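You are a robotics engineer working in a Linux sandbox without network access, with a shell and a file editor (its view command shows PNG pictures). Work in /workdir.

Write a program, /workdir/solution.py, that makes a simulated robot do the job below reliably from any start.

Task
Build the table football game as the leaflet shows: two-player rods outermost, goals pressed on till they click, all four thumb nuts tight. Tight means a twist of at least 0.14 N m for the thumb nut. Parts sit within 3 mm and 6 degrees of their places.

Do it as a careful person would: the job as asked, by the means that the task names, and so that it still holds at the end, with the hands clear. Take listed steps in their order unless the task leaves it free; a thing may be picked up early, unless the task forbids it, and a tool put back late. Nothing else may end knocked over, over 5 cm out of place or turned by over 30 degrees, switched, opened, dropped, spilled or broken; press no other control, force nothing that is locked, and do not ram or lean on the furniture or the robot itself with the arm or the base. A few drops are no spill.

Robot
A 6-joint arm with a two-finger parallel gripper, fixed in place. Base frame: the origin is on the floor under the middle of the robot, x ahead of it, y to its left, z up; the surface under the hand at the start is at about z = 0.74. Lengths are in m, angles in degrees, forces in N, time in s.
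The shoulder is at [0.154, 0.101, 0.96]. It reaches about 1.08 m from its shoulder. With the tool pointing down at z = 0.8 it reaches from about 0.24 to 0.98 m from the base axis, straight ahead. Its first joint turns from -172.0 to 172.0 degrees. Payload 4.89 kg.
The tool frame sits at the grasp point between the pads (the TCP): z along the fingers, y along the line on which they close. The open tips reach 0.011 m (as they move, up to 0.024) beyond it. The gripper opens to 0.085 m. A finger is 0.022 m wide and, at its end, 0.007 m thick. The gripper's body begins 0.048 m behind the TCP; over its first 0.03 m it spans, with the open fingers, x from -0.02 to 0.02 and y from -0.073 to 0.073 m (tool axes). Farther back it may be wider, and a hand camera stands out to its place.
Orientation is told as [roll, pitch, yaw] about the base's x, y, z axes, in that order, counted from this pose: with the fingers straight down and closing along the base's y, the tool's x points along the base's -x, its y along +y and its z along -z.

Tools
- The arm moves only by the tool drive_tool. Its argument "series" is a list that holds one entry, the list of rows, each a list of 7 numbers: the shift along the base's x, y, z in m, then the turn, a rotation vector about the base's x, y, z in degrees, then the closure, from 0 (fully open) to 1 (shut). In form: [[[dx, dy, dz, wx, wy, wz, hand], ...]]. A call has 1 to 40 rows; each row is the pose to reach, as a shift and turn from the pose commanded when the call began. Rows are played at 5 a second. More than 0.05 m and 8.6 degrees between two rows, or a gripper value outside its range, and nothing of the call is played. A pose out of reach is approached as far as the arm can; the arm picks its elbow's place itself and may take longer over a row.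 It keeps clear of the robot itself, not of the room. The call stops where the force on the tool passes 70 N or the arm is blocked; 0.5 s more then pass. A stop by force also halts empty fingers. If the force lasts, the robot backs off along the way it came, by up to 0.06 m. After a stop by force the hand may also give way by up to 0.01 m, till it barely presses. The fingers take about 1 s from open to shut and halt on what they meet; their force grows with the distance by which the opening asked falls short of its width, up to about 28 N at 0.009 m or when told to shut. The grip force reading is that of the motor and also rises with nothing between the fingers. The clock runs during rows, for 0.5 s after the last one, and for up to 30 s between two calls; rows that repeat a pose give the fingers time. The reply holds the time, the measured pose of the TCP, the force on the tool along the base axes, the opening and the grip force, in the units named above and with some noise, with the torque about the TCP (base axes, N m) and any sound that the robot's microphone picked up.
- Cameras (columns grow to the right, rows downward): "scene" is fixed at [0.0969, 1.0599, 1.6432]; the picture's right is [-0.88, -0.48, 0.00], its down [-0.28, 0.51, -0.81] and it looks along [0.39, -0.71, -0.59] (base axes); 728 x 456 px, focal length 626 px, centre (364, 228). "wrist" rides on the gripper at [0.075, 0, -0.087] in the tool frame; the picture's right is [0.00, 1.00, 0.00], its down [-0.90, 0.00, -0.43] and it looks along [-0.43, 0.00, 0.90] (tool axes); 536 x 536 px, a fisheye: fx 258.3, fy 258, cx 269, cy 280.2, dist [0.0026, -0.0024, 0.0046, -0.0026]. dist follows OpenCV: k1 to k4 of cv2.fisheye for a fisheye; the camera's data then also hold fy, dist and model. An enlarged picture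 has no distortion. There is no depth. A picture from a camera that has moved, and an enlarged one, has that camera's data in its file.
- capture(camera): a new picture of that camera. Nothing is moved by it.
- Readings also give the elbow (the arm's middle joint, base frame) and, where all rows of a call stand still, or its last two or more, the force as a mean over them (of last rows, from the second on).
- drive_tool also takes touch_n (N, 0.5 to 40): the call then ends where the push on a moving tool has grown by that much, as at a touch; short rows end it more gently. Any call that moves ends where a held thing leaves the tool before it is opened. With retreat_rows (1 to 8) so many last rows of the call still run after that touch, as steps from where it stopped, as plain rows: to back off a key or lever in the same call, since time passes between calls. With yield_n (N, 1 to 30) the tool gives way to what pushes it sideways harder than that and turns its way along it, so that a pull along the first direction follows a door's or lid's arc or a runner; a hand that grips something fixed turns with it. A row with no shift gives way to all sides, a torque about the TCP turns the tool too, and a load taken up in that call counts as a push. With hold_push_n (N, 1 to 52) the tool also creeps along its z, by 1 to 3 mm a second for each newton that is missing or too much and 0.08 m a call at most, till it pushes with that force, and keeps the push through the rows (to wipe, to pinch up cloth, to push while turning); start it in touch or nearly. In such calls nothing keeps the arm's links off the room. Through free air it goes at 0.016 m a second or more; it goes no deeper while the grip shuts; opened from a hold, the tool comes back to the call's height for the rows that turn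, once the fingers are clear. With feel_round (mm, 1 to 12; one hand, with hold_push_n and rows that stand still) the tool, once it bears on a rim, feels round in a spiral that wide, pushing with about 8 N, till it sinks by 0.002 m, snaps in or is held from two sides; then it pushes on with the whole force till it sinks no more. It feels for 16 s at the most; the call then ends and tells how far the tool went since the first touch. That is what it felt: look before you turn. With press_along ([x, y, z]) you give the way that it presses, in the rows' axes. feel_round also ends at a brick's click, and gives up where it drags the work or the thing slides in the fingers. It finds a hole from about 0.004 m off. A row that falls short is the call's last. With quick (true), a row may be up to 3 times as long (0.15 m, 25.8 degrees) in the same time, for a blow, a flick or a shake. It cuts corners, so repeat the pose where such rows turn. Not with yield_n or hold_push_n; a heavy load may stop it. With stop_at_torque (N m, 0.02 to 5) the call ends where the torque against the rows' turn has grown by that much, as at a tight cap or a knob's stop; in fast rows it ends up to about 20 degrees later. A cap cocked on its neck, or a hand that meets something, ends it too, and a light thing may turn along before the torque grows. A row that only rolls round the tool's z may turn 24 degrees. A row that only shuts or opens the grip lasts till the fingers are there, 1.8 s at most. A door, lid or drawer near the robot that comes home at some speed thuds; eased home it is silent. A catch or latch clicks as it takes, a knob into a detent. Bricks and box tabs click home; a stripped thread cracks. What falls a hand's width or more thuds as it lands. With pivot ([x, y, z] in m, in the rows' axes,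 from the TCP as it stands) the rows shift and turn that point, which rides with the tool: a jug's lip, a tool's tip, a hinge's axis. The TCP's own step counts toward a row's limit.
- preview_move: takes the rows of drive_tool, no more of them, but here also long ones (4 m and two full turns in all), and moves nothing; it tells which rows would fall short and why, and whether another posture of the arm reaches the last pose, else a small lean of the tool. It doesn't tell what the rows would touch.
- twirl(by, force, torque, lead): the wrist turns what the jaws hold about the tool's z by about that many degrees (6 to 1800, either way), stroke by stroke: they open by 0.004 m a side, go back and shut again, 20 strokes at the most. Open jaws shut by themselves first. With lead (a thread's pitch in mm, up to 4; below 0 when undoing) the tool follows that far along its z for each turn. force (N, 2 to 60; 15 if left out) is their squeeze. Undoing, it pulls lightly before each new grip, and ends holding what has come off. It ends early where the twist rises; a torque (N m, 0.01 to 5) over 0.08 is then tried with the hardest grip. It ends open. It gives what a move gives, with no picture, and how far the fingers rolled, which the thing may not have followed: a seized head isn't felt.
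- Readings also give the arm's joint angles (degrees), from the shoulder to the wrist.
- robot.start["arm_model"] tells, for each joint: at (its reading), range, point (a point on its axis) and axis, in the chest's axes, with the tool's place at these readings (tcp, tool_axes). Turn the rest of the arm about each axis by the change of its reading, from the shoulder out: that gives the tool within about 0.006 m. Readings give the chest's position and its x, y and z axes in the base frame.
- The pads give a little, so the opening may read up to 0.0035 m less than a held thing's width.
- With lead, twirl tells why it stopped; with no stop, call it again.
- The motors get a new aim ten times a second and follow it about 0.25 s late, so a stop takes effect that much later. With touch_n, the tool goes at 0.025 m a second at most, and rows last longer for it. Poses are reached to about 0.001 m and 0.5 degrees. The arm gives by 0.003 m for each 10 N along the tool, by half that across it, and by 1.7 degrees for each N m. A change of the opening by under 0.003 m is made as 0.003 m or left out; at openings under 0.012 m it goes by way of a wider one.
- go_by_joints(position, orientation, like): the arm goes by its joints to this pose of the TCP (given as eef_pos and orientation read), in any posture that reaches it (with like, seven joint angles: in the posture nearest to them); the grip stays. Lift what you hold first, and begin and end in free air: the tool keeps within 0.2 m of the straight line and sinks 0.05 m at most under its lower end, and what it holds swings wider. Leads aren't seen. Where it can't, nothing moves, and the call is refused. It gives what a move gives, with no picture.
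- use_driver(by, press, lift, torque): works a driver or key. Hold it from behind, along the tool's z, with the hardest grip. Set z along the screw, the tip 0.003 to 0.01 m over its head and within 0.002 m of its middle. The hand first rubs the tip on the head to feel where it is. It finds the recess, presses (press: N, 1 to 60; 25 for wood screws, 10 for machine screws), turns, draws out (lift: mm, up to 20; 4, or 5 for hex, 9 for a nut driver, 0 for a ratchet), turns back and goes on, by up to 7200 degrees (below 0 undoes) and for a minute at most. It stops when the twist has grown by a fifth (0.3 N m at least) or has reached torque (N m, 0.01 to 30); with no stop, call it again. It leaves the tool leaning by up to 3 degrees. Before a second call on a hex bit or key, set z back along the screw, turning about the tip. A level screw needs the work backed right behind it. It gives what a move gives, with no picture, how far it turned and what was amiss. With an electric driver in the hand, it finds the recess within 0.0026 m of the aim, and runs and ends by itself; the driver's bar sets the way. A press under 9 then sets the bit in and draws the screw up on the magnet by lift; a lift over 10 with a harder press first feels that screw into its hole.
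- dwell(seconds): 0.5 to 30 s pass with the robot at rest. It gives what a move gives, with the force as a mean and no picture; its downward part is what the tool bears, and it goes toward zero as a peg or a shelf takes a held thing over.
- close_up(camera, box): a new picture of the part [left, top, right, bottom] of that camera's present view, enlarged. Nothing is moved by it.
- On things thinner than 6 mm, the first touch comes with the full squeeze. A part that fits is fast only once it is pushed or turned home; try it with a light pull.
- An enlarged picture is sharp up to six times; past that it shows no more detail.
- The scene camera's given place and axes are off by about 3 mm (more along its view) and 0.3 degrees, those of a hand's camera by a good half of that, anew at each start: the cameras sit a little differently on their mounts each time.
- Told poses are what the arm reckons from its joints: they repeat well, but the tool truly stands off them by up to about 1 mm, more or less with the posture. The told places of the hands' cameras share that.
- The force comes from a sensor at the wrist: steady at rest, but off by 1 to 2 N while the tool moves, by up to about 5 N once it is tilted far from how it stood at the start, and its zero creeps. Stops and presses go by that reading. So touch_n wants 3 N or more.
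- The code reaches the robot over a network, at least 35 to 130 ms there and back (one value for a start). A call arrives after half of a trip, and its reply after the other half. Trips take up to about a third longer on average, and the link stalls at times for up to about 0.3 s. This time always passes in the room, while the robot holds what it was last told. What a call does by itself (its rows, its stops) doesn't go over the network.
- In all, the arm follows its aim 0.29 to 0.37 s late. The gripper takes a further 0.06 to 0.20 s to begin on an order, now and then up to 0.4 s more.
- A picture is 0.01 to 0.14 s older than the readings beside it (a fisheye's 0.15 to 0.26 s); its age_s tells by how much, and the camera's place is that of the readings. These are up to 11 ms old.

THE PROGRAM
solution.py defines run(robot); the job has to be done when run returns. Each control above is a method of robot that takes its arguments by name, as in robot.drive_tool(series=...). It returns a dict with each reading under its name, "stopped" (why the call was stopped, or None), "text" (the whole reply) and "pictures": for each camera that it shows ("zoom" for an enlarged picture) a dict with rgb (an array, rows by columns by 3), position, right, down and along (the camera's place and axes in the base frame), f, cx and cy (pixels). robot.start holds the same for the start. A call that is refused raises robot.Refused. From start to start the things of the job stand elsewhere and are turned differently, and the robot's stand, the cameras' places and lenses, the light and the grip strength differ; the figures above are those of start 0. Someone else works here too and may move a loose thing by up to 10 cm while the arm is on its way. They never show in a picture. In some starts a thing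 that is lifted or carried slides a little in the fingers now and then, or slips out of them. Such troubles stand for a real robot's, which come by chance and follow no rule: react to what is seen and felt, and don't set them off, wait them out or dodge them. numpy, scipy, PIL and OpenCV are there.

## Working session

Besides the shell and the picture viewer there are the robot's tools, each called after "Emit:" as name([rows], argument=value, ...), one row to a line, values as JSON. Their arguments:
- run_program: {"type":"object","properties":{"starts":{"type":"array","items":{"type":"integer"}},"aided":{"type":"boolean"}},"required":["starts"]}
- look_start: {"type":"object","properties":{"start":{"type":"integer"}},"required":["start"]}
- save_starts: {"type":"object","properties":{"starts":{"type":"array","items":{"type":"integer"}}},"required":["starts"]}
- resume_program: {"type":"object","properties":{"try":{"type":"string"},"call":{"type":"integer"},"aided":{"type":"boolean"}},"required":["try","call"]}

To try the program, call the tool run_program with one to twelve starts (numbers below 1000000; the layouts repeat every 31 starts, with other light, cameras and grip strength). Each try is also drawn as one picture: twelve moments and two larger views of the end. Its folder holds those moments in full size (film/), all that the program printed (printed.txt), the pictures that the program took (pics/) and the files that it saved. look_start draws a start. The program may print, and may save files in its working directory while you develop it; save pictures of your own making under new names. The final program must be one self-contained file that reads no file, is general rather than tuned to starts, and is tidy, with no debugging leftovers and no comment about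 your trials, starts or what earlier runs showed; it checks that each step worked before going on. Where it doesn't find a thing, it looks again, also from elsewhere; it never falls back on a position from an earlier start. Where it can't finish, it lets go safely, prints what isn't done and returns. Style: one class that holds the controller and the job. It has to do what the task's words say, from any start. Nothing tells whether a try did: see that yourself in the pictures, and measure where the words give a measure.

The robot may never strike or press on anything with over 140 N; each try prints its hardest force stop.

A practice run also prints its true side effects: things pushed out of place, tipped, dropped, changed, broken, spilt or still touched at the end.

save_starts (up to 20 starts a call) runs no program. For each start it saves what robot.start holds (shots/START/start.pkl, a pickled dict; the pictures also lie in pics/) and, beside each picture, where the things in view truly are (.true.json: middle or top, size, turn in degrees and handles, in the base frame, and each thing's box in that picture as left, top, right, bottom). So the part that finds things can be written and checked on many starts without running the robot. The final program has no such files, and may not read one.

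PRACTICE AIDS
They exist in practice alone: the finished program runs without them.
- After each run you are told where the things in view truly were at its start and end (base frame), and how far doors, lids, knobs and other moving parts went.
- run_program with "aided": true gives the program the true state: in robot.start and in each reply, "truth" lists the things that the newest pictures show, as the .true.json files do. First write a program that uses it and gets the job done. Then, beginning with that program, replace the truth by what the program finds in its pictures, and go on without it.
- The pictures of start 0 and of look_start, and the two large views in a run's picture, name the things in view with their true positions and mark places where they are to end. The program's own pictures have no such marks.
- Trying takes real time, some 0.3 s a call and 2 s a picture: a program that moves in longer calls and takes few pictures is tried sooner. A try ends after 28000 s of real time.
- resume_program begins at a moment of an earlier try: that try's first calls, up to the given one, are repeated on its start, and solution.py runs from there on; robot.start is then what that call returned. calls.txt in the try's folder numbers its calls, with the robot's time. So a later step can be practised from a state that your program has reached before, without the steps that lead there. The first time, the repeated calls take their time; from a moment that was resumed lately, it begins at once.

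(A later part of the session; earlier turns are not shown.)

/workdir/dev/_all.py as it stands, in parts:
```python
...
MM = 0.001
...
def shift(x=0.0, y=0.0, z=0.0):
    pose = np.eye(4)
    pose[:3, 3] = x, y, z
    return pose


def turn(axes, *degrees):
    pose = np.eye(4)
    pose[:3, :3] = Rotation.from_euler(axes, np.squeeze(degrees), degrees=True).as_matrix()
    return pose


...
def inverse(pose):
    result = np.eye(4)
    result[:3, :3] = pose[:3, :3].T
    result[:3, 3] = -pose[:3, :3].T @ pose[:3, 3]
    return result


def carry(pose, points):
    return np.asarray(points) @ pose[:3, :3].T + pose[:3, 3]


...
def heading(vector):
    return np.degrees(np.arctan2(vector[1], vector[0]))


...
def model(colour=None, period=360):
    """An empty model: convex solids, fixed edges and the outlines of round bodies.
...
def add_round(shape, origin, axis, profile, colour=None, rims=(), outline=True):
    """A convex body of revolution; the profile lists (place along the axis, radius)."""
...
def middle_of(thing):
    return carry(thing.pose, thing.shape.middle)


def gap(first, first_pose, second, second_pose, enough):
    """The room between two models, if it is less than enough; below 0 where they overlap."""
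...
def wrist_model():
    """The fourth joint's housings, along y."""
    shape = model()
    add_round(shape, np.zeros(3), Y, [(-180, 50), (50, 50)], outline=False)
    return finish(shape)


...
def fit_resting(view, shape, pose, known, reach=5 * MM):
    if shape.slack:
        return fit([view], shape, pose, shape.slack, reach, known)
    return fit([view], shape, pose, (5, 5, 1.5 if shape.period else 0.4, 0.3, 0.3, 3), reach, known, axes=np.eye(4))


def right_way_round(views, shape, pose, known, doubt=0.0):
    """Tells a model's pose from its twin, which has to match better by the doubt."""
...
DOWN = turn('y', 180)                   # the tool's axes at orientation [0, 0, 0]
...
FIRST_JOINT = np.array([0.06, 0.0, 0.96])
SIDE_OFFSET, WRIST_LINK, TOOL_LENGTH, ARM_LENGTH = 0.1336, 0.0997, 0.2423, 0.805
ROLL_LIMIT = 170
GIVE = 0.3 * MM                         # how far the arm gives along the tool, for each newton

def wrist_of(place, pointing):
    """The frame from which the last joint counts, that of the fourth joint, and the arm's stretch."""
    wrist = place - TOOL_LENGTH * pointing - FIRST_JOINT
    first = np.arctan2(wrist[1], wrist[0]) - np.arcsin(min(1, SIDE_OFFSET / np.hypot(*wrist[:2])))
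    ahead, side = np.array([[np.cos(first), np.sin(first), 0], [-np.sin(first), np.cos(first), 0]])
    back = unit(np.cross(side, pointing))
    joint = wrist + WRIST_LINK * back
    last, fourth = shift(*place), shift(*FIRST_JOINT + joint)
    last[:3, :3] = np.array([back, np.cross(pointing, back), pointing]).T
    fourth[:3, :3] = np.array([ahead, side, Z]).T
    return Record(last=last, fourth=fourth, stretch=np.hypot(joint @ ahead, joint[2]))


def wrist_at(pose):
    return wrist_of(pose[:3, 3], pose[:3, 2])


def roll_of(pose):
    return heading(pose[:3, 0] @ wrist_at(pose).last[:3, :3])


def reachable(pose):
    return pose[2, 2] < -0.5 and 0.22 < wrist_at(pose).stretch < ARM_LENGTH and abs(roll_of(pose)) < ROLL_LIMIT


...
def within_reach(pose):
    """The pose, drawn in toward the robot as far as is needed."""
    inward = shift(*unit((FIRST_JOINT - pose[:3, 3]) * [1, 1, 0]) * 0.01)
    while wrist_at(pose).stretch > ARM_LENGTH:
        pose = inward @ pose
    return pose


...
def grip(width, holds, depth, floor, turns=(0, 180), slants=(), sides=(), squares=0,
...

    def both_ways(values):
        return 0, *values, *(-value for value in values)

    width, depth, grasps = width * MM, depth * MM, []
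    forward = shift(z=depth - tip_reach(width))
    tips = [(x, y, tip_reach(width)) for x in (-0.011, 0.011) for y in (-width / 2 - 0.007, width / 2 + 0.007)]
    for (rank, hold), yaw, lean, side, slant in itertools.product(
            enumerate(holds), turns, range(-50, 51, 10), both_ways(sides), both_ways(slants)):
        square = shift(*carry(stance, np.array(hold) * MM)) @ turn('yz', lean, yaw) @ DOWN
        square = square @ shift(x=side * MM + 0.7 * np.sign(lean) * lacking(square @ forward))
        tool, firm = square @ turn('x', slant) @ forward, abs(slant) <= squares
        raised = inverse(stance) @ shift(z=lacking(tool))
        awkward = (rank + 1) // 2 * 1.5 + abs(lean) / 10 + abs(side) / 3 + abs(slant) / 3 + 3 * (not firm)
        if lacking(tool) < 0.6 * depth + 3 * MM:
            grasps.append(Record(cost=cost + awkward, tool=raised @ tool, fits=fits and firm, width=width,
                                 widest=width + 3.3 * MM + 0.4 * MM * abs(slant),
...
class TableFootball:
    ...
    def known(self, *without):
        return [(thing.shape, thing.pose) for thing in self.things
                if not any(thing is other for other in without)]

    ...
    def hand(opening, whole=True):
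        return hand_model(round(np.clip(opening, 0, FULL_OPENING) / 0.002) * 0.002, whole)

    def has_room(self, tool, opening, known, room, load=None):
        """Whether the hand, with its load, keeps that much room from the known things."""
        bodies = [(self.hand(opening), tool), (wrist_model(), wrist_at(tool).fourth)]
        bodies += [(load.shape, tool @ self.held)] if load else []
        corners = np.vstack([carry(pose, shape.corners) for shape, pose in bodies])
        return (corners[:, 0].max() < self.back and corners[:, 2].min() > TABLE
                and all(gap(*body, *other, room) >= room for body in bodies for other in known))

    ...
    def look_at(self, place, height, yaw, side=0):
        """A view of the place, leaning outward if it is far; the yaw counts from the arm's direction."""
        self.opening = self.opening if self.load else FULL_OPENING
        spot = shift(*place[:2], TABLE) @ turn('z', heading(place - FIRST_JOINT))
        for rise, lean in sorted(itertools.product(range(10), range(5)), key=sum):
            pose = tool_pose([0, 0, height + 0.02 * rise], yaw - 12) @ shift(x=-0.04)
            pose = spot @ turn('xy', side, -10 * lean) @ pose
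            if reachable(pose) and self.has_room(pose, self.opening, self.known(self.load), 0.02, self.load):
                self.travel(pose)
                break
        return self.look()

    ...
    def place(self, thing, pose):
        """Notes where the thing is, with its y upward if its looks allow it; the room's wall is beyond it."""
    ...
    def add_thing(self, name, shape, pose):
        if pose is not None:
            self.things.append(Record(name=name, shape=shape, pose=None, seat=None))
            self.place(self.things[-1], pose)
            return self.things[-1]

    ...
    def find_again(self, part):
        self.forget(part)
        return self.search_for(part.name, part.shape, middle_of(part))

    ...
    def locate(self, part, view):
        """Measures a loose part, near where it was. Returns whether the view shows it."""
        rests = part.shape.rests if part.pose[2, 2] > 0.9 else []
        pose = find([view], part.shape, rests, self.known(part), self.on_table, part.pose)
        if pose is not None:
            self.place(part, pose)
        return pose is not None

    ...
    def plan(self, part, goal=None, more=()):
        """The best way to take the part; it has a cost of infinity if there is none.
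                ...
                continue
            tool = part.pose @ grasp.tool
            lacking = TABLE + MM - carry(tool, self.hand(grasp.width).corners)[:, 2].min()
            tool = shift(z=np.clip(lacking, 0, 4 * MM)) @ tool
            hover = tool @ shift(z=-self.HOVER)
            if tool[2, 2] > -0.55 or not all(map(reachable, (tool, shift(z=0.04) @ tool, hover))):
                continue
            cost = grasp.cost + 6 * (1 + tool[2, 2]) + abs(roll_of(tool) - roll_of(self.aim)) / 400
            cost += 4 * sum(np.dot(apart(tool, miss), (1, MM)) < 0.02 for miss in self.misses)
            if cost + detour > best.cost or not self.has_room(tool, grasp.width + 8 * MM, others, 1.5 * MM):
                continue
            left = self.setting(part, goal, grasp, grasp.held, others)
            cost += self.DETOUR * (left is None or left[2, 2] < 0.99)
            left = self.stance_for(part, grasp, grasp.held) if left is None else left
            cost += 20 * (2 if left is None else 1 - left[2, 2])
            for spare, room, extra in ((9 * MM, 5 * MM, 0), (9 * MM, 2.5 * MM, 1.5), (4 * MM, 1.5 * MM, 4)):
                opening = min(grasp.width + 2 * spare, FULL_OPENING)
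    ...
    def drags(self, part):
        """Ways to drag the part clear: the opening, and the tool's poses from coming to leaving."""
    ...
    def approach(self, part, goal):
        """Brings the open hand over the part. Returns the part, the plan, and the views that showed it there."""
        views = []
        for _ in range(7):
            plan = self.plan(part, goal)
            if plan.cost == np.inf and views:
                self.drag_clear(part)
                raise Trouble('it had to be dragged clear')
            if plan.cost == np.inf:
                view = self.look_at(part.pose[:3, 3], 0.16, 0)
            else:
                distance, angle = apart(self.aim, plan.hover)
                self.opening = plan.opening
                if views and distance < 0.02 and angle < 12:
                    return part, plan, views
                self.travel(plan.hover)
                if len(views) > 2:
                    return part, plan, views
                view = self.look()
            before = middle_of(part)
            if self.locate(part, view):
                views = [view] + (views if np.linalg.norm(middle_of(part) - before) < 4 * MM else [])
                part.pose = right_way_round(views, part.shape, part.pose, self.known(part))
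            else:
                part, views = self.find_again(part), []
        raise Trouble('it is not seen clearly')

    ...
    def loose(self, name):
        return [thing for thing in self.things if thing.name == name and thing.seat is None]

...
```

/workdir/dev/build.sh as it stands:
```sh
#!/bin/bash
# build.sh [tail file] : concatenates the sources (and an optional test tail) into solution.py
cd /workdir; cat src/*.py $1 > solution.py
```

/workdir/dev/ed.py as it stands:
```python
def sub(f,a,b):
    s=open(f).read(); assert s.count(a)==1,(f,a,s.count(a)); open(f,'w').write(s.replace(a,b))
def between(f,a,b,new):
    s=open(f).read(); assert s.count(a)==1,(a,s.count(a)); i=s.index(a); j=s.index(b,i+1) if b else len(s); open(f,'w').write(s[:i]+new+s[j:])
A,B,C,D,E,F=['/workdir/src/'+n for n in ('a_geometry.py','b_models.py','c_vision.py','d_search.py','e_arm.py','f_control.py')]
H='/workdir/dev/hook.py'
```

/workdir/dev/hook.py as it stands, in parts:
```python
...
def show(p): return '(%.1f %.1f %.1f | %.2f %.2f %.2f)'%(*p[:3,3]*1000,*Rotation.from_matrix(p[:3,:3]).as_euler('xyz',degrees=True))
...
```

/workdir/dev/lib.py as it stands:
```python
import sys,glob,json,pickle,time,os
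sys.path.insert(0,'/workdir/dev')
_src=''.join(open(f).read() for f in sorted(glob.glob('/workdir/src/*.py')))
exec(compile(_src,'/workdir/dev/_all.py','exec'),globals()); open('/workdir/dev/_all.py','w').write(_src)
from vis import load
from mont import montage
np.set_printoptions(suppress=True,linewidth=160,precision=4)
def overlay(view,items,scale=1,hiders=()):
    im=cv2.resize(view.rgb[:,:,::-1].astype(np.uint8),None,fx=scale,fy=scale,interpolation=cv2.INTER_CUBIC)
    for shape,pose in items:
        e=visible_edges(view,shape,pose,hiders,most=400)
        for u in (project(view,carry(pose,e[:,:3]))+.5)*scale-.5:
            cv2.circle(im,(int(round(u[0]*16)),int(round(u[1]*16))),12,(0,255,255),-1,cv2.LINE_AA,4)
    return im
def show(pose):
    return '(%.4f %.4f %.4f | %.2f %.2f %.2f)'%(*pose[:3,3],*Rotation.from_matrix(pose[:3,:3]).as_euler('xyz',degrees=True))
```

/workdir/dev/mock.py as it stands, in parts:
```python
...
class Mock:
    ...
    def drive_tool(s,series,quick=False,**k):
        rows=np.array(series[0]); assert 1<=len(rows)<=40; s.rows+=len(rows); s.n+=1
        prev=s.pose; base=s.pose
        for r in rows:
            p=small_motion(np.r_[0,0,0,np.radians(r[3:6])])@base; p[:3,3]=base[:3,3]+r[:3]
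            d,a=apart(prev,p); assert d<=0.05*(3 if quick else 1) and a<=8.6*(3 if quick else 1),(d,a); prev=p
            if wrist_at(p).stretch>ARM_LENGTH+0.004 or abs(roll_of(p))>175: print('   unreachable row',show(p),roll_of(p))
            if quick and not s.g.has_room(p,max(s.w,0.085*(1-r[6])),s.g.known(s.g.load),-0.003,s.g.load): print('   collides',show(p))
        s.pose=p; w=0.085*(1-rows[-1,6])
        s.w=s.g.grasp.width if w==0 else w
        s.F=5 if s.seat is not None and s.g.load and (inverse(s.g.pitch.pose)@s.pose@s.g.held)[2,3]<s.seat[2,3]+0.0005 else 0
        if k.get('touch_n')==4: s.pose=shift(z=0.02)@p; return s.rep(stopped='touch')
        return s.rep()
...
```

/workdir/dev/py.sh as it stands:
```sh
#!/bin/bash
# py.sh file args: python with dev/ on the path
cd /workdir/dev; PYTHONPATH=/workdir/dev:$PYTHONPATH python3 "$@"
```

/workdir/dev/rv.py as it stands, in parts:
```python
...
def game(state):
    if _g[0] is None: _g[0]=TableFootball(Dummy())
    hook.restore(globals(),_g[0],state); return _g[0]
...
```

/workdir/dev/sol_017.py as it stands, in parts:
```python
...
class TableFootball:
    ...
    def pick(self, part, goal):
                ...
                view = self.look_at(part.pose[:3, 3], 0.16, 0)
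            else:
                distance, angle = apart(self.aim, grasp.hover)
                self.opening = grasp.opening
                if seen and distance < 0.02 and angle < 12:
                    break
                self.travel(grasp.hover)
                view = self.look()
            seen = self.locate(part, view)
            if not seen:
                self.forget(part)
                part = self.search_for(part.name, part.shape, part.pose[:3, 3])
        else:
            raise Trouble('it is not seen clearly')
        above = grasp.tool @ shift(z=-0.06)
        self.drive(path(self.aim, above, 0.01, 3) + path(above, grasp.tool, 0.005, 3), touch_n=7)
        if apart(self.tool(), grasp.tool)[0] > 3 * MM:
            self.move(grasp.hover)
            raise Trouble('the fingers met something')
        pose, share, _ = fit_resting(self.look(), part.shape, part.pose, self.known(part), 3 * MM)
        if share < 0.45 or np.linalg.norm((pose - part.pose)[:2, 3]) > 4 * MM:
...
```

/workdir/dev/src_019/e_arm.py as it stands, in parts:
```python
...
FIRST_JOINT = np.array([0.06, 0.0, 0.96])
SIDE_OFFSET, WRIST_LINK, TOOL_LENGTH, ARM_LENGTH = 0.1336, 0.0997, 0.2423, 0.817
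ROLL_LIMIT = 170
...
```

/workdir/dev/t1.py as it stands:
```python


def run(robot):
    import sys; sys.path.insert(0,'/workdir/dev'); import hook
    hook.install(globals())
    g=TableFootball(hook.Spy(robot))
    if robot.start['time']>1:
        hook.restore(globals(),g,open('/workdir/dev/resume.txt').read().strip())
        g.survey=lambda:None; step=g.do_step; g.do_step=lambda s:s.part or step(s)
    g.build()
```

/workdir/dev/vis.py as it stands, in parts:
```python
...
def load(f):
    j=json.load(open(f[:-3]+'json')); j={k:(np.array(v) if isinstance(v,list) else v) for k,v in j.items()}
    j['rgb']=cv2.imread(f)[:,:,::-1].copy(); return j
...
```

Emit:
run_program(starts=[73,80])

```text
start 73: the program ran to its end; ended at 43 s after 17 calls; force stops 0; side effects: none; picture: runs/027_start73/film.png
truly, at the start (base frame, m): end wall middle [0.637, -0.488, 0.768], turned 91.0 degrees; side wall middle [0.639, -0.576, 0.773], turned -11.0 degrees; top rail middle [0.617, -0.684, 0.769], turned -11.0 degrees; red score bar middle [0.649, 0.445, 0.753], turned 93.0 degrees; end wall middle [0.937, -0.514, 0.768], turned 110.0 degrees; side wall middle [0.628, -0.631, 0.773], turned -11.0 degrees; top rail middle [0.607, -0.737, 0.769], turned -11.0 degrees; blue score bar middle [0.554, 0.368, 0.753], turned -68.0 degrees; red two-player rod middle [0.716, 0.094, 0.78], turned -80.0 degrees; blue three-player rod middle [0.7, 0.193, 0.78], turned -80.0 degrees; red three-player rod middle [0.519, 0.138, 0.768], turned -3.0 degrees; blue two-player rod middle [0.708, 0.144, 0.78], turned -80.0 degrees; red goal middle [0.608, 0.307, 0.757], turned -88.0 degrees; blue goal middle [0.726, 0.306, 0.757], turned -24.0 degrees; thumb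 nut middle [0.902, -0.306, 0.746], turned 25.0 degrees; thumb nut middle [1.024, -0.33, 0.746], turned -155.0 degrees
truly, at the end (base frame, m): end wall middle [0.637, -0.488, 0.768], turned 91.0 degrees; side wall middle [0.639, -0.576, 0.773], turned -11.0 degrees; top rail middle [0.617, -0.684, 0.769], turned -11.0 degrees; red score bar middle [0.649, 0.445, 0.753], turned 93.0 degrees; end wall middle [0.937, -0.514, 0.768], turned 110.0 degrees; side wall middle [0.628, -0.631, 0.773], turned -11.0 degrees; top rail middle [0.607, -0.737, 0.769], turned -11.0 degrees; blue score bar middle [0.554, 0.368, 0.753], turned -68.0 degrees; red two-player rod middle [0.716, 0.094, 0.78], turned -80.0 degrees; blue three-player rod middle [0.7, 0.193, 0.78], turned -80.0 degrees; red three-player rod middle [0.519, 0.138, 0.768], turned -3.0 degrees; blue two-player rod middle [0.708, 0.144, 0.78], turned -80.0 degrees; red goal middle [0.608, 0.307, 0.757], turned -88.0 degrees; blue goal middle [0.726, 0.306, 0.757], turned -24.0 degrees; thumb nut middle [0.902, -0.306, 0.746], turned 25.0 degrees; thumb nut middle [1.024, -0.33, 0.746], turned -155.0 degrees
0.8 True err 0.8 mm 0.23 deg dt 1.7 [-24.8, 70.6, 0.0, 23.7, 134.1, 91.2, 1.4] None [-1.3, -1.7, -0.8]
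0.805 True err 0.4 mm 0.23 deg dt 1.4 [-24.7, 72.7, 0.0, 19.4, 131.9, 91.3, 1.4] None [-1.3, -2.0, -0.6]
0.808 True err 0.3 mm 0.23 deg dt 1.4 [-24.7, 74.1, 0.0, 16.6, 130.5, 91.3, 1.5] None [-1.7, -2.2, -0.3]
0.811 True err 0.3 mm 0.23 deg dt 1.4 [-24.7, 75.6, 0.0, 13.5, 128.8, 91.3, 1.5] None [-1.6, -2.1, -0.4]
0.813 True err 0.7 mm 0.23 deg dt 1.5 [-24.7, 76.9, 0.0, 10.9, 127.5, 91.3, 1.4] None [-1.4, -2.2, -0.8]
0.815 True err 0.1 mm 0.23 deg dt 1.4 [-24.6, 78.7, 0.0, 7.1, 125.6, 91.3, 1.5] None [-1.3, -2.2, -0.2]
0.817 True err 0.5 mm 0.15 deg dt 1.4 [-24.6, 81.4, 0.0, 1.5, 122.8, 91.3, 1.5] None [-1.2, -2.1, -0.4]
0.82 True err 2.4 mm 0.31 deg dt 1.6 [-24.6, 81.2, 0.0, 2.3, 123.8, 91.3, 1.5] None [-1.4, -1.7, -0.5]
in 0.811 True err 0.8 mm 0.23 deg dt 5.3 [-24.7, 75.5, 0.0, 13.8, 129.1, 91.3, 1.5] None
 up True 0.8175934426075061 (np.float64(0.0006276700260846814), np.float64(0.07817127256921409)) None
in 0.814 True err 0.7 mm 0.13 deg dt 5.5 [-24.7, 77.2, 0.0, 10.4, 127.5, 91.3, 1.5] None
 up True 0.820573871247636 (np.float64(0.007496117269637145), np.float64(0.12796971798159193)) None

start 80: the program ran to its end; ended at 42 s after 17 calls; force stops 0; side effects: none; picture: runs/027_start80/film.png
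truly, at the start (base frame, m): end wall middle [1.043, -0.272, 0.768], turned -9.0 degrees; side wall middle [0.667, -0.499, 0.773], turned -1.0 degrees; top rail middle [0.666, -0.609, 0.769], turned -1.0 degrees; red score bar middle [0.541, 0.528, 0.753], turned -77.0 degrees; small white ball middle [0.686, 0.479, 0.75], turned 59.0 degrees; end wall middle [0.727, -0.398, 0.768], turned 91.0 degrees; side wall middle [0.667, -0.555, 0.773], turned -1.0 degrees; top rail middle [0.666, -0.663, 0.769], turned -1.0 degrees; blue score bar middle [0.684, 0.395, 0.753], turned -136.0 degrees; small white ball middle [0.797, 0.556, 0.75], turned 158.0 degrees; red two-player rod middle [0.783, 0.213, 0.78], turned -90.0 degrees; blue three-player rod middle [0.784, 0.313, 0.78], turned -90.0 degrees; red three-player rod middle [0.783, 0.163, 0.78], turned -90.0 degrees; blue two-player rod middle [0.784, 0.263, 0.78], turned -90.0 degrees; red goal middle [0.597, 0.326, 0.757], turned 179.0 degrees; blue goal middle [0.792, 0.425, 0.757], turned -104.0 degrees
truly, at the end (base frame, m): end wall middle [1.043, -0.272, 0.768], turned -9.0 degrees; side wall middle [0.667, -0.499, 0.773], turned -1.0 degrees; top rail middle [0.666, -0.609, 0.769], turned -1.0 degrees; red score bar middle [0.541, 0.528, 0.753], turned -77.0 degrees; small white ball middle [0.686, 0.479, 0.75], turned 59.0 degrees; end wall middle [0.727, -0.398, 0.768], turned 91.0 degrees; side wall middle [0.667, -0.555, 0.773], turned -1.0 degrees; top rail middle [0.666, -0.663, 0.769], turned -1.0 degrees; blue score bar middle [0.684, 0.395, 0.753], turned -136.0 degrees; small white ball middle [0.797, 0.556, 0.75], turned 158.0 degrees; red two-player rod middle [0.783, 0.213, 0.78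], turned -90.0 degrees; blue three-player rod middle [0.784, 0.313, 0.78], turned -90.0 degrees; red three-player rod middle [0.783, 0.163, 0.78], turned -90.0 degrees; blue two-player rod middle [0.784, 0.263, 0.78], turned -90.0 degrees; red goal middle [0.597, 0.326, 0.757], turned 179.0 degrees; blue goal middle [0.792, 0.425, 0.757], turned -104.0 degrees
0.8 True err 0.7 mm 0.13 deg dt 1.7 [-24.8, 70.6, 0.0, 23.7, 134.3, 91.1, 1.3] None [0.5, -0.5, 0.2]
0.805 True err 0.9 mm 0.13 deg dt 1.4 [-24.7, 72.3, 0.0, 20.3, 132.5, 91.1, 1.4] None [0.7, -0.3, 0.9]
0.808 True err 0.9 mm 0.13 deg dt 1.4 [-24.7, 73.5, 0.0, 17.9, 131.3, 91.1, 1.4] None [1.3, 0.0, 1.1]
0.811 True err 0.9 mm 0.13 deg dt 1.4 [-24.7, 75.1, 0.0, 14.6, 129.6, 91.1, 1.4] None [0.5, -0.2, 0.5]
0.813 True err 0.3 mm 0.13 deg dt 1.5 [-24.7, 76.7, 0.0, 11.2, 127.9, 91.1, 1.4] None [0.3, -1.0, 0.6]
0.815 True err 0.8 mm 0.13 deg dt 1.4 [-24.7, 77.8, 0.0, 9.0, 126.7, 91.2, 1.4] None [0.5, -0.2, 0.1]
0.817 True err 1.0 mm 0.13 deg dt 1.5 [-24.6, 80.4, 0.0, 3.5, 123.9, 91.2, 1.5] None [0.5, -1.2, 0.9]
0.82 True err 3.1 mm 0.16 deg dt 1.5 [-24.6, 81.4, 0.0, 1.6, 123.0, 91.1, 1.4] None [0.7, -0.2, 0.3]
in 0.811 True err 0.5 mm 0.13 deg dt 5.3 [-24.7, 75.3, 0.0, 14.2, 129.4, 91.1, 1.4] None
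 up True 0.8175934426075061 (np.float64(0.0005013665914869656), np.float64(0.07985142665528702)) None
in 0.814 True err 1.0 mm 0.13 deg dt 5.4 [-24.6, 77.1, 0.0, 10.4, 127.4, 91.2, 1.5] None
 up True 0.820573871247636 (np.float64(0.0076365824079626865), np.float64(0.12796971798159193)) None
```

```bash
cd /workdir; cat > /tmp/e.py <<'EOF'
from ed import *
sub(B,'''    """The fourth joint's housings, along y."""
    shape = model()
    add_round(shape, np.zeros(3), Y, [(-180, 50), (50, 50)], outline=False)
''','''    """The fourth joint's housings, along y, and the forearm's end, along x."""
    shape = model()
    add_round(shape, np.zeros(3), Y, [(-180, 46), (50, 46)], outline=False)
    add_round(shape, -127 * Y, X, [(-250, 44), (0, 44)], outline=False)
''')
sub(E,"ARM_LENGTH = 0.1336, 0.0997, 0.2423, 0.805","ARM_LENGTH = 0.1336, 0.0997, 0.2423, 0.817")
sub(E,'''    fourth[:3, :3] = np.array([ahead, side, Z]).T
    return Record(last=last, fourth=fourth, stretch=np.hypot(joint @ ahead, joint[2]))
''','''    stretch = np.hypot(joint @ ahead, joint[2]) / ARM_LENGTH
    slope = np.arctan2(joint[2], joint @ ahead) - np.arccos(min(stretch, 1))
    forearm = np.cos(slope) * ahead + np.sin(slope) * Z
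    fourth[:3, :3] = np.array([forearm, side, np.cross(forearm, side)]).T
    return Record(last=last, fourth=fourth, stretch=stretch)
''')
sub(E,'''that of the fourth joint, and the arm's stretch."""''','''that of the fourth joint, and the arm's stretch (0 to 1)."""''')
sub(E,'''def reachable(pose):
    return pose[2, 2] < -0.5 and 0.22 < wrist_at(pose).stretch < ARM_LENGTH and abs(roll_of(pose)) < ROLL_LIMIT
''','''def reachable(pose):
    return pose[2, 2] < -0.5 and 0.27 < wrist_at(pose).stretch < 0.998 and abs(roll_of(pose)) < ROLL_LIMIT
''')
sub(E,"while wrist_at(pose).stretch > ARM_LENGTH:","while wrist_at(pose).stretch > EASY_STRETCH:")
sub(E,"ROLL_LIMIT = 170\n","ROLL_LIMIT, EASY_STRETCH = 170, 0.985\n")
sub(F,'''            cost += 4 * sum(np.dot''','''            cost += 200 * max(0, wrist_at(tool).stretch - EASY_STRETCH)
            cost += 4 * sum(np.dot''')
sub(F,"pose = spot @ turn('xy', side, -10 * lean) @ pose\n            if reachable(pose) and self.has_room(pose, self.opening, self.known(self.load), 0.02, self.load):",
"pose = spot @ turn('xy', side, -10 * lean) @ pose\n            easy = reachable(pose) and wrist_at(pose).stretch < EASY_STRETCH\n            if easy and self.has_room(pose, self.opening, self.known(self.load), 0.02, self.load):")
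sub(F,'''        if pose is not None:
            self.place(part, pose)
        return pose is not None
''','''        if pose is None:
            pose, share, count = fit_resting(view, part.shape, part.pose, self.known(part), 3 * MM)
            if share < 0.7 or count < 60:
                return False
        self.place(part, pose)
        return True
''')
sub(F,'''            if self.locate(part, view):
                views = [view] + (views if np.linalg.norm(middle_of(part) - before) < 4 * MM else [])
                part.pose = right_way_round(views, part.shape, part.pose, self.known(part))
            else:
                part, views = self.find_again(part), []
''','''            seen = self.locate(part, view)
            part = part if seen else self.find_again(part)
            views = [view] + views if np.linalg.norm(middle_of(part) - before) < 4 * MM else [view] * seen
            part.pose = right_way_round(views, part.shape, part.pose, self.known(part))
''')
sub('/workdir/dev/mock.py',"stretch>ARM_LENGTH+0.004","stretch>1.0")
EOF
dev/py.sh /tmp/e.py; grep -n "ARM_LENGTH\|stretch" src/*.py dev/*.py | grep -v "_all\|sol_0\|t5" | cut -c1-170
cat > /tmp/n.py <<'EOF'
from rv import *
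import multiprocessing as mp
def row(a):
    st,x=a
    g=game(st); part=g.loose('thumb nut')[-1]; s=''
    g.things=[t for t in g.things if t is part or t.name!='thumb nut' or t.seat is not None]
    for y in np.arange(-0.5,-0.04,0.05):
        g.back=1.073; g.place(part,shift(x,y,0.74)); c=g.plan(part,None).cost
        s+=' %4.1f'%c if c<np.inf else '    d' if next(g.drags(part),None) else '    -'
    return '%.3f'%x+s
if __name__=='__main__':
    with mp.Pool(2) as P:
        for st in ('/workdir/runs/026_start73/state410.pkl','/workdir/runs/026_start80/state465.pkl'):
            print('\n'.join(P.map(row,[(st,x) for x in (0.98,1.0,1.02,1.04,1.06,1.076,1.09,1.11)])))
EOF
time OMP_NUM_THREADS=1 dev/py.sh /tmp/n.py
```

```text
src/e_arm.py:8:SIDE_OFFSET, WRIST_LINK, TOOL_LENGTH, ARM_LENGTH = 0.1336, 0.0997, 0.2423, 0.817
src/e_arm.py:14:    """The frame from which the last joint counts, that of the fourth joint, and the arm's stretch (0 to 1)."""
src/e_arm.py:22:    stretch = np.hypot(joint @ ahead, joint[2]) / ARM_LENGTH
src/e_arm.py:23:    slope = np.arctan2(joint[2], joint @ ahead) - np.arccos(min(stretch, 1))
src/e_arm.py:26:    return Record(last=last, fourth=fourth, stretch=stretch)
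src/e_arm.py:38:    return pose[2, 2] < -0.5 and 0.27 < wrist_at(pose).stretch < 0.998 and abs(roll_of(pose)) < ROLL_LIMIT
src/e_arm.py:77:    while wrist_at(pose).stretch > EASY_STRETCH:
src/f_control.py:131:            easy = reachable(pose) and wrist_at(pose).stretch < EASY_STRETCH
src/f_control.py:363:            cost += 200 * max(0, wrist_at(tool).stretch - EASY_STRETCH)
dev/mock.py:17:            if wrist_at(p).stretch>1.0 or abs(roll_of(p))>175: print('   unreachable row',show(p),roll_of(p))
0.980 15.6 14.0 13.9 12.5 12.5 11.3 11.2 12.7    -    -
1.000    - 15.6 14.0 13.9 12.5 12.5 12.3 14.2    -    -
1.020    - 17.3 15.5 14.0 13.9 12.5 12.6 14.1    -    -
1.040    -    - 16.8 15.6 14.0 14.0 13.9 15.5    -    -
1.060    -    -    - 16.9 15.6 14.4 14.0    -    -    -
1.076    -    -    -    - 16.9 15.6 15.6    -    -    -
1.090    -    -    -    -    - 17.1 15.6    -    -    -
1.110    -    -    -    -    -    -    -    -    -    -
0.980 15.5 13.9 13.9 12.4 12.5 11.2 11.2 11.1 11.1 11.2
1.000 17.3 15.5 13.9 13.9 12.5 12.4 12.3 11.2 11.1 11.1
1.020    - 17.3 15.5 13.9 14.0 12.5 12.4 12.5 12.4 12.3
1.040    - 19.8 16.7 15.6 14.0 14.0 13.6 12.5 12.4 12.4
1.060    -    -    - 16.9 15.5 15.0 13.9 13.9 14.0 13.8
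1.076    -    -    -    - 16.8 15.6 15.5 13.9 14.0 13.9
1.090    -    -    -    -    - 17.7 15.5 15.6 15.4 14.4
1.110    -    -    -    -    -    -    - 17.3 15.9 15.5
real	1m8.111s
user	2m5.200s
sys	0m0.203s
```

```bash
cd /workdir; cat > /tmp/n.py <<'EOF'
from rv import *
g=game('/workdir/runs/026_start73/state410.pkl')
part=g.loose('thumb nut')[-1]
g.place(part,shift(1.0759,-0.3218,0.7403)); p=g.plan(part,None); print(p.cost, p.cost<99 and (show(p.tool),wrist_at(p.tool).stretch))
EOF
dev/py.sh /tmp/n.py; echo /workdir/runs/026_start73/state410.pkl > dev/resume.txt; dev/build.sh dev/t1.py; awk 'length>118{print FILENAME": "FNR}' src/*.py
```

```text
inf False
```

```bash
cd /workdir; cat > /tmp/n.py <<'EOF'
from rv import *
g=game('/workdir/runs/026_start73/state410.pkl')
part=g.loose('thumb nut')[-1]
g.place(part,shift(1.0759,-0.3218,0.7403)); print(g.back)
for gr in g.kinds['thumb nut'].grasps:
    tool=part.pose@gr.tool
    hover = tool @ shift(z=-g.HOVER)
    if tool[2,2]>-0.55 or wrist_at(tool).stretch>1.005: continue
    print('tilt %.0f'%np.degrees(np.arccos(-tool[2,2])),'yaw %.0f'%heading(tool[:3,2]),[round(wrist_at(t).stretch,4) for t in (tool,shift(z=.04)@tool,hover)],'xmax %.4f'%carry(tool,g.hand(.028).corners)[:,0].max(),
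      sorted([(round(float(gap(wrist_model(),wrist_at(tool).fourth,t.shape,t.pose,.02)),4),t.name) for t in g.things if t is not part])[:2])
EOF
dev/py.sh /tmp/n.py | sed 's/np.float64//g'
```

```text
1.0979499717101977
tilt 40 yaw -30 [(1.0049), (1.0019), (0.9359)] xmax 1.0985 [(0.0123, 'thumb nut'), (0.0167, 'board')]
tilt 40 yaw -15 [(0.999), (0.996), (0.9277)] xmax 1.0947 [(0.0135, 'thumb nut'), (0.0175, 'board')]
tilt 40 yaw -30 [(1.0049), (1.0019), (0.9359)] xmax 1.0985 [(0.0123, 'thumb nut'), (0.0167, 'board')]
tilt 40 yaw -15 [(0.999), (0.996), (0.9277)] xmax 1.0947 [(0.0135, 'thumb nut'), (0.0175, 'board')]
tilt 50 yaw -30 [(0.9873), (0.9816), (0.9025)] xmax 1.0976 [(-0.0225, 'thumb nut'), (-0.018, 'top rail')]
tilt 50 yaw -15 [(0.98), (0.9742), (0.8922)] xmax 1.0937 [(-0.0186, 'thumb nut'), (-0.0176, 'top rail')]
tilt 50 yaw 0 [(0.9874), (0.982), (0.9051)] xmax 1.0887 [(-0.0217, 'thumb nut'), (-0.015, 'board')]
tilt 50 yaw -30 [(0.9873), (0.9816), (0.9025)] xmax 1.0976 [(-0.0225, 'thumb nut'), (-0.018, 'top rail')]
tilt 50 yaw -15 [(0.98), (0.9742), (0.8922)] xmax 1.0937 [(-0.0186, 'thumb nut'), (-0.0176, 'top rail')]
tilt 50 yaw 0 [(0.9874), (0.982), (0.9051)] xmax 1.0887 [(-0.0217, 'thumb nut'), (-0.015, 'board')]
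tilt 40 yaw -15 [(1.0028), (0.9998), (0.9315)] xmax 1.0976 [(0.0132, 'thumb nut'), (0.0172, 'board')]
tilt 40 yaw -15 [(1.0028), (0.9998), (0.9315)] xmax 1.0976 [(0.0132, 'thumb nut'), (0.0172, 'board')]
tilt 50 yaw -30 [(0.9903), (0.9846), (0.9056)] xmax 1.0999 [(-0.0234, 'thumb nut'), (-0.018, 'board')]
tilt 50 yaw -15 [(0.9831), (0.9774), (0.8954)] xmax 1.0962 [(-0.0207, 'thumb nut'), (-0.0175, 'top rail')]
tilt 50 yaw 0 [(0.9904), (0.985), (0.908)] xmax 1.0912 [(-0.0228, 'thumb nut'), (-0.016, 'board')]
tilt 50 yaw -30 [(0.9903), (0.9846), (0.9056)] xmax 1.0999 [(-0.0234, 'thumb nut'), (-0.018, 'board')]
tilt 50 yaw -15 [(0.9831), (0.9774), (0.8954)] xmax 1.0962 [(-0.0207, 'thumb nut'), (-0.0175, 'top rail')]
tilt 50 yaw 0 [(0.9904), (0.985), (0.908)] xmax 1.0912 [(-0.0228, 'thumb nut'), (-0.016, 'board')]
```

```bash
cd /workdir; cat > /tmp/e.py <<'EOF'
from ed import *
sub(E,"wrist_at(pose).stretch < 0.998 and","wrist_at(pose).stretch < 1 and")
sub(E,"            enumerate(holds), turns, range(-50, 51, 10), both_ways(sides), both_ways(slants)):","            enumerate(holds), turns, *map(both_ways, ((10, 20, 30, 40, 45, 50), sides, slants))):")
EOF
dev/py.sh /tmp/e.py; cat > /tmp/n.py <<'EOF'
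from rv import *
g=game('/workdir/runs/026_start73/state410.pkl')
part=g.loose('thumb nut')[-1]
g.place(part,shift(1.0759,-0.3218,0.7403)); p=g.plan(part,None); print(p.cost, p.cost<99 and (show(p.tool),wrist_at(p.tool).stretch))
EOF
dev/py.sh /tmp/n.py; dev/build.sh dev/t1.py
```

```text
18.408976241345243 ('(1.0664 -0.3193 0.7683 | 180.00 40.00 165.14)', np.float64(0.9990127745547666))
```

Emit:
resume_program(try="026_start73", call=410)

```text
start 73: the program ran to its end; ended at 1591 s after 113 calls; force stops 0; side effects: none; picture: runs/028_start73/film.png
truly, at the start (base frame, m): end wall middle [0.637, -0.488, 0.768], turned 91.0 degrees; side wall middle [0.639, -0.576, 0.773], turned -11.0 degrees; top rail middle [0.617, -0.684, 0.769], turned -11.0 degrees; red score bar middle [0.649, 0.445, 0.753], turned 93.0 degrees; end wall middle [0.937, -0.514, 0.768], turned 110.0 degrees; side wall middle [0.628, -0.631, 0.773], turned -11.0 degrees; top rail middle [0.607, -0.737, 0.769], turned -11.0 degrees; blue score bar middle [0.554, 0.368, 0.753], turned -68.0 degrees; red two-player rod middle [0.716, 0.094, 0.78], turned -80.0 degrees; blue three-player rod middle [0.7, 0.193, 0.78], turned -80.0 degrees; red three-player rod middle [0.519, 0.138, 0.768], turned -3.0 degrees; blue two-player rod middle [0.708, 0.144, 0.78], turned -80.0 degrees; red goal middle [0.608, 0.307, 0.757], turned -88.0 degrees; blue goal middle [0.726, 0.306, 0.757], turned -24.0 degrees; thumb nut middle [0.902, -0.306, 0.746], turned 25.0 degrees; thumb nut middle [1.024, -0.33, 0.746], turned -155.0 degrees
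truly, at the end (base frame, m): end wall middle [0.714, -0.065, 0.788], turned -90.0 degrees; side wall middle [0.802, -0.21, 0.785], turned -90.0 degrees; top rail middle [0.802, -0.211, 0.815], turned 90.0 degrees; red score bar middle [0.713, -0.066, 0.823], turned -90.0 degrees; small white ball middle [0.626, -0.211, 0.828], turned -65.0 degrees; end wall middle [0.714, -0.355, 0.788], turned 90.0 degrees; side wall middle [0.626, -0.21, 0.785], turned 90.0 degrees; top rail middle [0.626, -0.211, 0.815], turned 90.0 degrees; blue score bar middle [0.714, -0.355, 0.823], turned -90.0 degrees; small white ball middle [0.802, -0.211, 0.828], turned 112.0 degrees; red two-player rod middle [0.688, -0.114, 0.793], turned -90.0 degrees; blue three-player rod middle [0.739, -0.178, 0.793], turned 90.0 degrees; red three-player rod middle [0.688, -0.242, 0.793], turned -90.0 degrees; blue two-player rod middle [0.739, -0.306, 0.793], turned 90.0 degrees; red goal middle [0.713, -0.037, 0.777], turned -90.0 degrees; blue goal middle [0.714, -0.384, 0.777], turned -90.0 degrees
thumb nut: it is no longer between the fingers
Not done: []
```

```bash
cd /workdir; sed -n 26,48p runs/028_start73/log.txt | cut -c1-190; echo /workdir/runs/026_start80/state511.pkl > dev/resume.txt
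```

```text
#423 capture {'camera': 'wrist'}
  view 6
   SEARCHED (1075.9 -321.8 740.3 | -0.00 -0.09 -4.99) share 0.86 n 287 merit 1.77 thumb nut v6 cpu 2
> recover
#424 t1253.2 drive 8  [966.7, -160.5, 1010.4] [-14.5, -44.2, -32.9] F [-0.81, -3.18, -0.77] T [0.31, -0.18, 0.29] w85.3 g0  
> do_step thumb nut
> pick thumb nut 
#425 t1257.9 drive 14 {'quick': True} [1014.0, -305.7, 833.4] [-0.1, -40.0, -14.8] F [-0.7, -1.99, -0.35] T [0.23, -0.2, 0.2] w38.0 g0  
#426 capture {'camera': 'wrist'}
  view 7
> locate thumb nut 
   found (1075.7 -321.6 740.5 | 0.00 0.00 -89.86) share 0.85 n 96
   plan cost 18.2 width 20.0 fits 1 tilt 40 (1075.7 -321.6 740.5 | 0.00 0.00 -89.86)
#427 t1262.6 drive 15 {'touch_n': 7} [1066.4, -319.1, 771.4] [-0.1, -40.1, -14.8] F [-1.2, -1.8, -0.4] T [0.2, -0.2, 0.17] w38.0 g0  the forearm leant on something, up to 11 N
#428 capture {'camera': 'wrist'}
  view 8
   preclose (1075.3 -321.6 740.8 | 0.07 -0.03 -89.86) share 0.87 n 95
#429 t1264.4 drive 2  [1067.3, -319.1, 772.8] [-0.2, -40.3, -14.8] F [-0.75, -2.15, 3.44] T [0.17, -0.2, 0.18] w19.7 g41  the forearm leant on something, up to 16 N
> set_aside 
#430 t1270.8 drive 25 {'quick': True} [508.1, -458.4, 786.9] [0.0, -39.8, 75.1] F [-0.4, 2.46, 0.31] T [-0.42, -0.07, -0.15] w19.7 g41  
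#431 t1274.0 drive 24 {'touch_n': 4} [508.2, -458.4, 772.5] [0.0, -39.8, 75.1] F [-0.4, 2.6, 1.4] T [-0.35, -0.07, -0.13] w19.7 g41 STOP stopped in row 13: the force on the tool changed by a
> let_go
#432 t1275.5 drive 2  [508.2, -458.4, 772.5] [0.0, -39.8, 75.1] F [-0.33, 2.43, 0.96] T [-0.36, -0.06, -0.12] w30.4 g0  
```

Emit:
resume_program(try="026_start80", call=511)

```text
start 80: the program ran to its end; ended at 1803 s after 87 calls; force stops 0; side effects: none; picture: runs/029_start80/film.png
truly, at the start (base frame, m): end wall middle [1.043, -0.272, 0.768], turned -9.0 degrees; side wall middle [0.667, -0.499, 0.773], turned -1.0 degrees; top rail middle [0.666, -0.609, 0.769], turned -1.0 degrees; red score bar middle [0.541, 0.528, 0.753], turned -77.0 degrees; small white ball middle [0.686, 0.479, 0.75], turned 59.0 degrees; end wall middle [0.727, -0.398, 0.768], turned 91.0 degrees; side wall middle [0.667, -0.555, 0.773], turned -1.0 degrees; top rail middle [0.666, -0.663, 0.769], turned -1.0 degrees; blue score bar middle [0.684, 0.395, 0.753], turned -136.0 degrees; small white ball middle [0.797, 0.556, 0.75], turned 158.0 degrees; red two-player rod middle [0.783, 0.213, 0.78], turned -90.0 degrees; blue three-player rod middle [0.784, 0.313, 0.78], turned -90.0 degrees; red three-player rod middle [0.783, 0.163, 0.78], turned -90.0 degrees; blue two-player rod middle [0.784, 0.263, 0.78], turned -90.0 degrees; red goal middle [0.597, 0.326, 0.757], turned 179.0 degrees; blue goal middle [0.792, 0.425, 0.757], turned -104.0 degrees
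truly, at the end (base frame, m): end wall middle [0.762, -0.255, 0.788], turned 90.0 degrees; side wall middle [0.675, -0.11, 0.785], turned -90.0 degrees; top rail middle [0.851, -0.11, 0.815], turned 90.0 degrees; red score bar middle [0.763, 0.034, 0.823], turned -90.0 degrees; small white ball middle [0.851, -0.11, 0.828], turned -31.0 degrees; end wall middle [0.763, 0.035, 0.788], turned -90.0 degrees; side wall middle [0.851, -0.11, 0.785], turned -90.0 degrees; top rail middle [0.675, -0.111, 0.815], turned 90.0 degrees; blue score bar middle [0.763, -0.255, 0.823], turned -90.0 degrees; small white ball middle [0.675, -0.111, 0.828], turned 117.0 degrees; red two-player rod middle [0.738, -0.015, 0.793], turned -90.0 degrees; blue three-player rod middle [0.788, -0.078, 0.793], turned 90.0 degrees; red three-player rod middle [0.737, -0.142, 0.793], turned -90.0 degrees; blue two-player rod middle [0.788, -0.206, 0.793], turned 90.0 degrees; red goal middle [0.763, 0.063, 0.777], turned -90.0 degrees; blue goal middle [0.763, -0.284, 0.777], turned -90.0 degrees
red score bar: it has left the fingers
Not done: []
```

```bash
cd /workdir; grep -lE "leant|lean" runs/*/log.txt; grep -E "leant" runs/*/log.txt | cut -c1-230 | head -20; echo; cat runs/02[4-9]*/log.txt | grep -E '^#' | sed -E 's/.* g[0-9]+ //; s/[-0-9.]+/N/g' | cut -c1-110 | sort | uniq -c | sort -rn | grep -v capture | head -30
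```

```text
runs/028_start73/log.txt
runs/028_start73/log.txt:#427 t1262.6 drive 15 {'touch_n': 7} [1066.4, -319.1, 771.4] [-0.1, -40.1, -14.8] F [-1.2, -1.8, -0.4] T [0.2, -0.2, 0.17] w38.0 g0  the forearm leant on something, up to 11 N
runs/028_start73/log.txt:#429 t1264.4 drive 2  [1067.3, -319.1, 772.8] [-0.2, -40.3, -14.8] F [-0.75, -2.15, 3.44] T [0.17, -0.2, 0.18] w19.7 g41  the forearm leant on something, up to 16 N

  15496  
    283  fingers rolled: N strokes: N
    140 STOP the twist at the wrist rose to the torque asked for fingers rolled: N strokes: N stopped: the twist at th
     91 STOP stopped in row N: the force on the tool changed by as much as was ask 
     72  heard: snap
     16 STOP stopped in row N: the held thing left the tool; the commanded pose is  
      7 STOP stopped in row N: the held thing left the tool; the commanded pose is heard: thud
      4 STOP stopped in row N: the held thing left the tool; the commanded pose is 
      3 STOP stopped in row N: the held thing left the tool; the commanded pose is  heard: thud
      2  the forearm leant on something, up to N N
      1 STOP stopped in row N: the force on the tool changed by as much as was aske 
```

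```bash
cd /workdir; ls runs/028_start73 runs/028_start73/film | tr '\n' ' '; grep -E "^#?(427|429)" runs/028_start73/calls.txt | cut -c1-300; python3 -c "
import pickle
st=pickle.load(open('shots/11/start.pkl','rb')); print(st['arm_model']); print(st['elbow'], st['joint angles'])"
```

```text
runs/028_start73: calls.txt f006.jpg fall006.pkl film film.png load011.pkl load014.pkl load018.pkl load022.pkl load026.pkl log.txt pics printed.txt solution.py state463.pkl state479.pkl state496.pkl state509.pkl state522.pkl v001.jpg v007.jpg v009.jpg v011.jpg v012.jpg v014.jpg v015.jpg v016.jpg v018.jpg v019.jpg v020.jpg v022.jpg v023.jpg v024.jpg v026.jpg v027.jpg  runs/028_start73/film: 00_0s.png 01_70s.png 02_109s.png 03_153s.png 04_215s.png 05_295s.png 06_458s.png 07_636s.png 08_915s.png 09_1129s.png 10_1371s.png 11_1591s.png 427 1262.6 s drive_tool
429 1264.4 s drive_tool
{'at': [-45.0, 0.35, 0.0, 109.38, 109.65, 90.03, -45.02], 'range': [[-170.0, 170.0], [-95.0, 112.0], [0.0, 0.0], [2.0, 164.0], [-66.0, 273.0], [-170.0, 170.0], [-175.0, 175.0]], 'point': [[0.06, 0.0, 0.0], [0.1576, 0.0976, 0.0], [0.1576, 0.0976, 0.0], [0.0668, 0.0031, 0.425], [0.3277, -0.2578, 0.2927], [0.4175, -0.168, 0.2927], [0.4881, -0.2387, 0.1926]], 'axis': [[0.0, 0.0, 1.0], [0.7071, 0.7071, 0.0], [0.0, 0.0, 0.0], [0.7071, 0.7071, 0.0], [-0.7071, -0.7071, 0.0], [-0.7071, 0.7071, 0.0012], [-0.0013, 0.0005, -1.0]], 'slides': [False, False, False, False, False, False, False], 'tcp': [0.4879, -0.2386, 0.0505], 'tool_axes': [[-1.0, -0.0004, 0.0013], [-0.0004, 1.0, 0.0005], [-0.0013, 0.0005, -1.0]]}
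[0.067, 0.003, 1.3852] [-45.0, 0.3, 0.0, 109.4, 109.7, 90.0, -45.0]
```

```bash
cd /workdir; cat > /tmp/n.py <<'EOF'
from rv import *
g=game('/workdir/runs/026_start73/state410.pkl')
tool=shift(1.0664,-0.3191,0.7714)@turn('xyz',-0.1,-40.1,-14.8)@DOWN
w=wrist_at(tool); print(w.stretch,show(w.fourth))
for t in g.things:
    p=carry(inverse(w.fourth)@t.pose,t.shape.skin)*1000
    m=(p[:,0]<0)&(p[:,0]>-400); d=np.hypot(p[:,1]+127,p[:,2])
    m2=(p[:,1]<60)&(p[:,1]>-200); d2=np.hypot(p[:,0],p[:,2])
    s=''
    if m.any() and d[m].min()<110: s+=' forearm %.0f at %s'%(d[m].min(),p[m][d[m].argmin()].round())
    if m2.any() and d2[m2].min()<110: s+=' wrist %.0f at %s'%(d2[m2].min(),p[m2][d2[m2].argmin()].round())
    if s: print(t.name,s)
EOF
dev/py.sh /tmp/n.py; python3 - <<'EOF'
import cv2,numpy as np
ims=[cv2.imread(f'/workdir/runs/028_start73/film/{f}') for f in ('09_1129s.png','10_1371s.png')]
print(ims[0].shape); cv2.imwrite('/workdir/dev/a.png',np.hstack(ims))
EOF
```

```text
0.9984634315568365 (0.8468 -0.2444 0.8933 | -0.00 7.87 -26.59)
board  wrist 66 at [  16. -120.  -64.]
red three-player rod  forearm 103 at [-152.  -83.  -93.] wrist 89 at [  0.  -5. -89.]
blue goal  forearm 107 at [ -19. -156. -103.] wrist 102 at [  -5. -185. -101.]
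blue three-player rod  wrist 85 at [ -4.  60. -84.]
blue two-player rod  forearm 83 at [ -45. -100.  -78.] wrist 83 at [ 23. -65. -80.]
end wall  forearm 85 at [  -0. -134.  -85.] wrist 84 at [  11. -133.  -83.]
side wall  forearm 94 at [ -0. -85. -85.] wrist 84 at [ 12. -92. -83.]
side wall  forearm 107 at [-162. -134. -107.]
top rail  forearm 79 at [  -0. -103.  -76.] wrist 74 at [ 10. -76. -73.]
top rail  forearm 96 at [-156. -134.  -96.]
thumb nut  wrist 62 at [   9. -122.  -61.]
(400, 640, 3)
```

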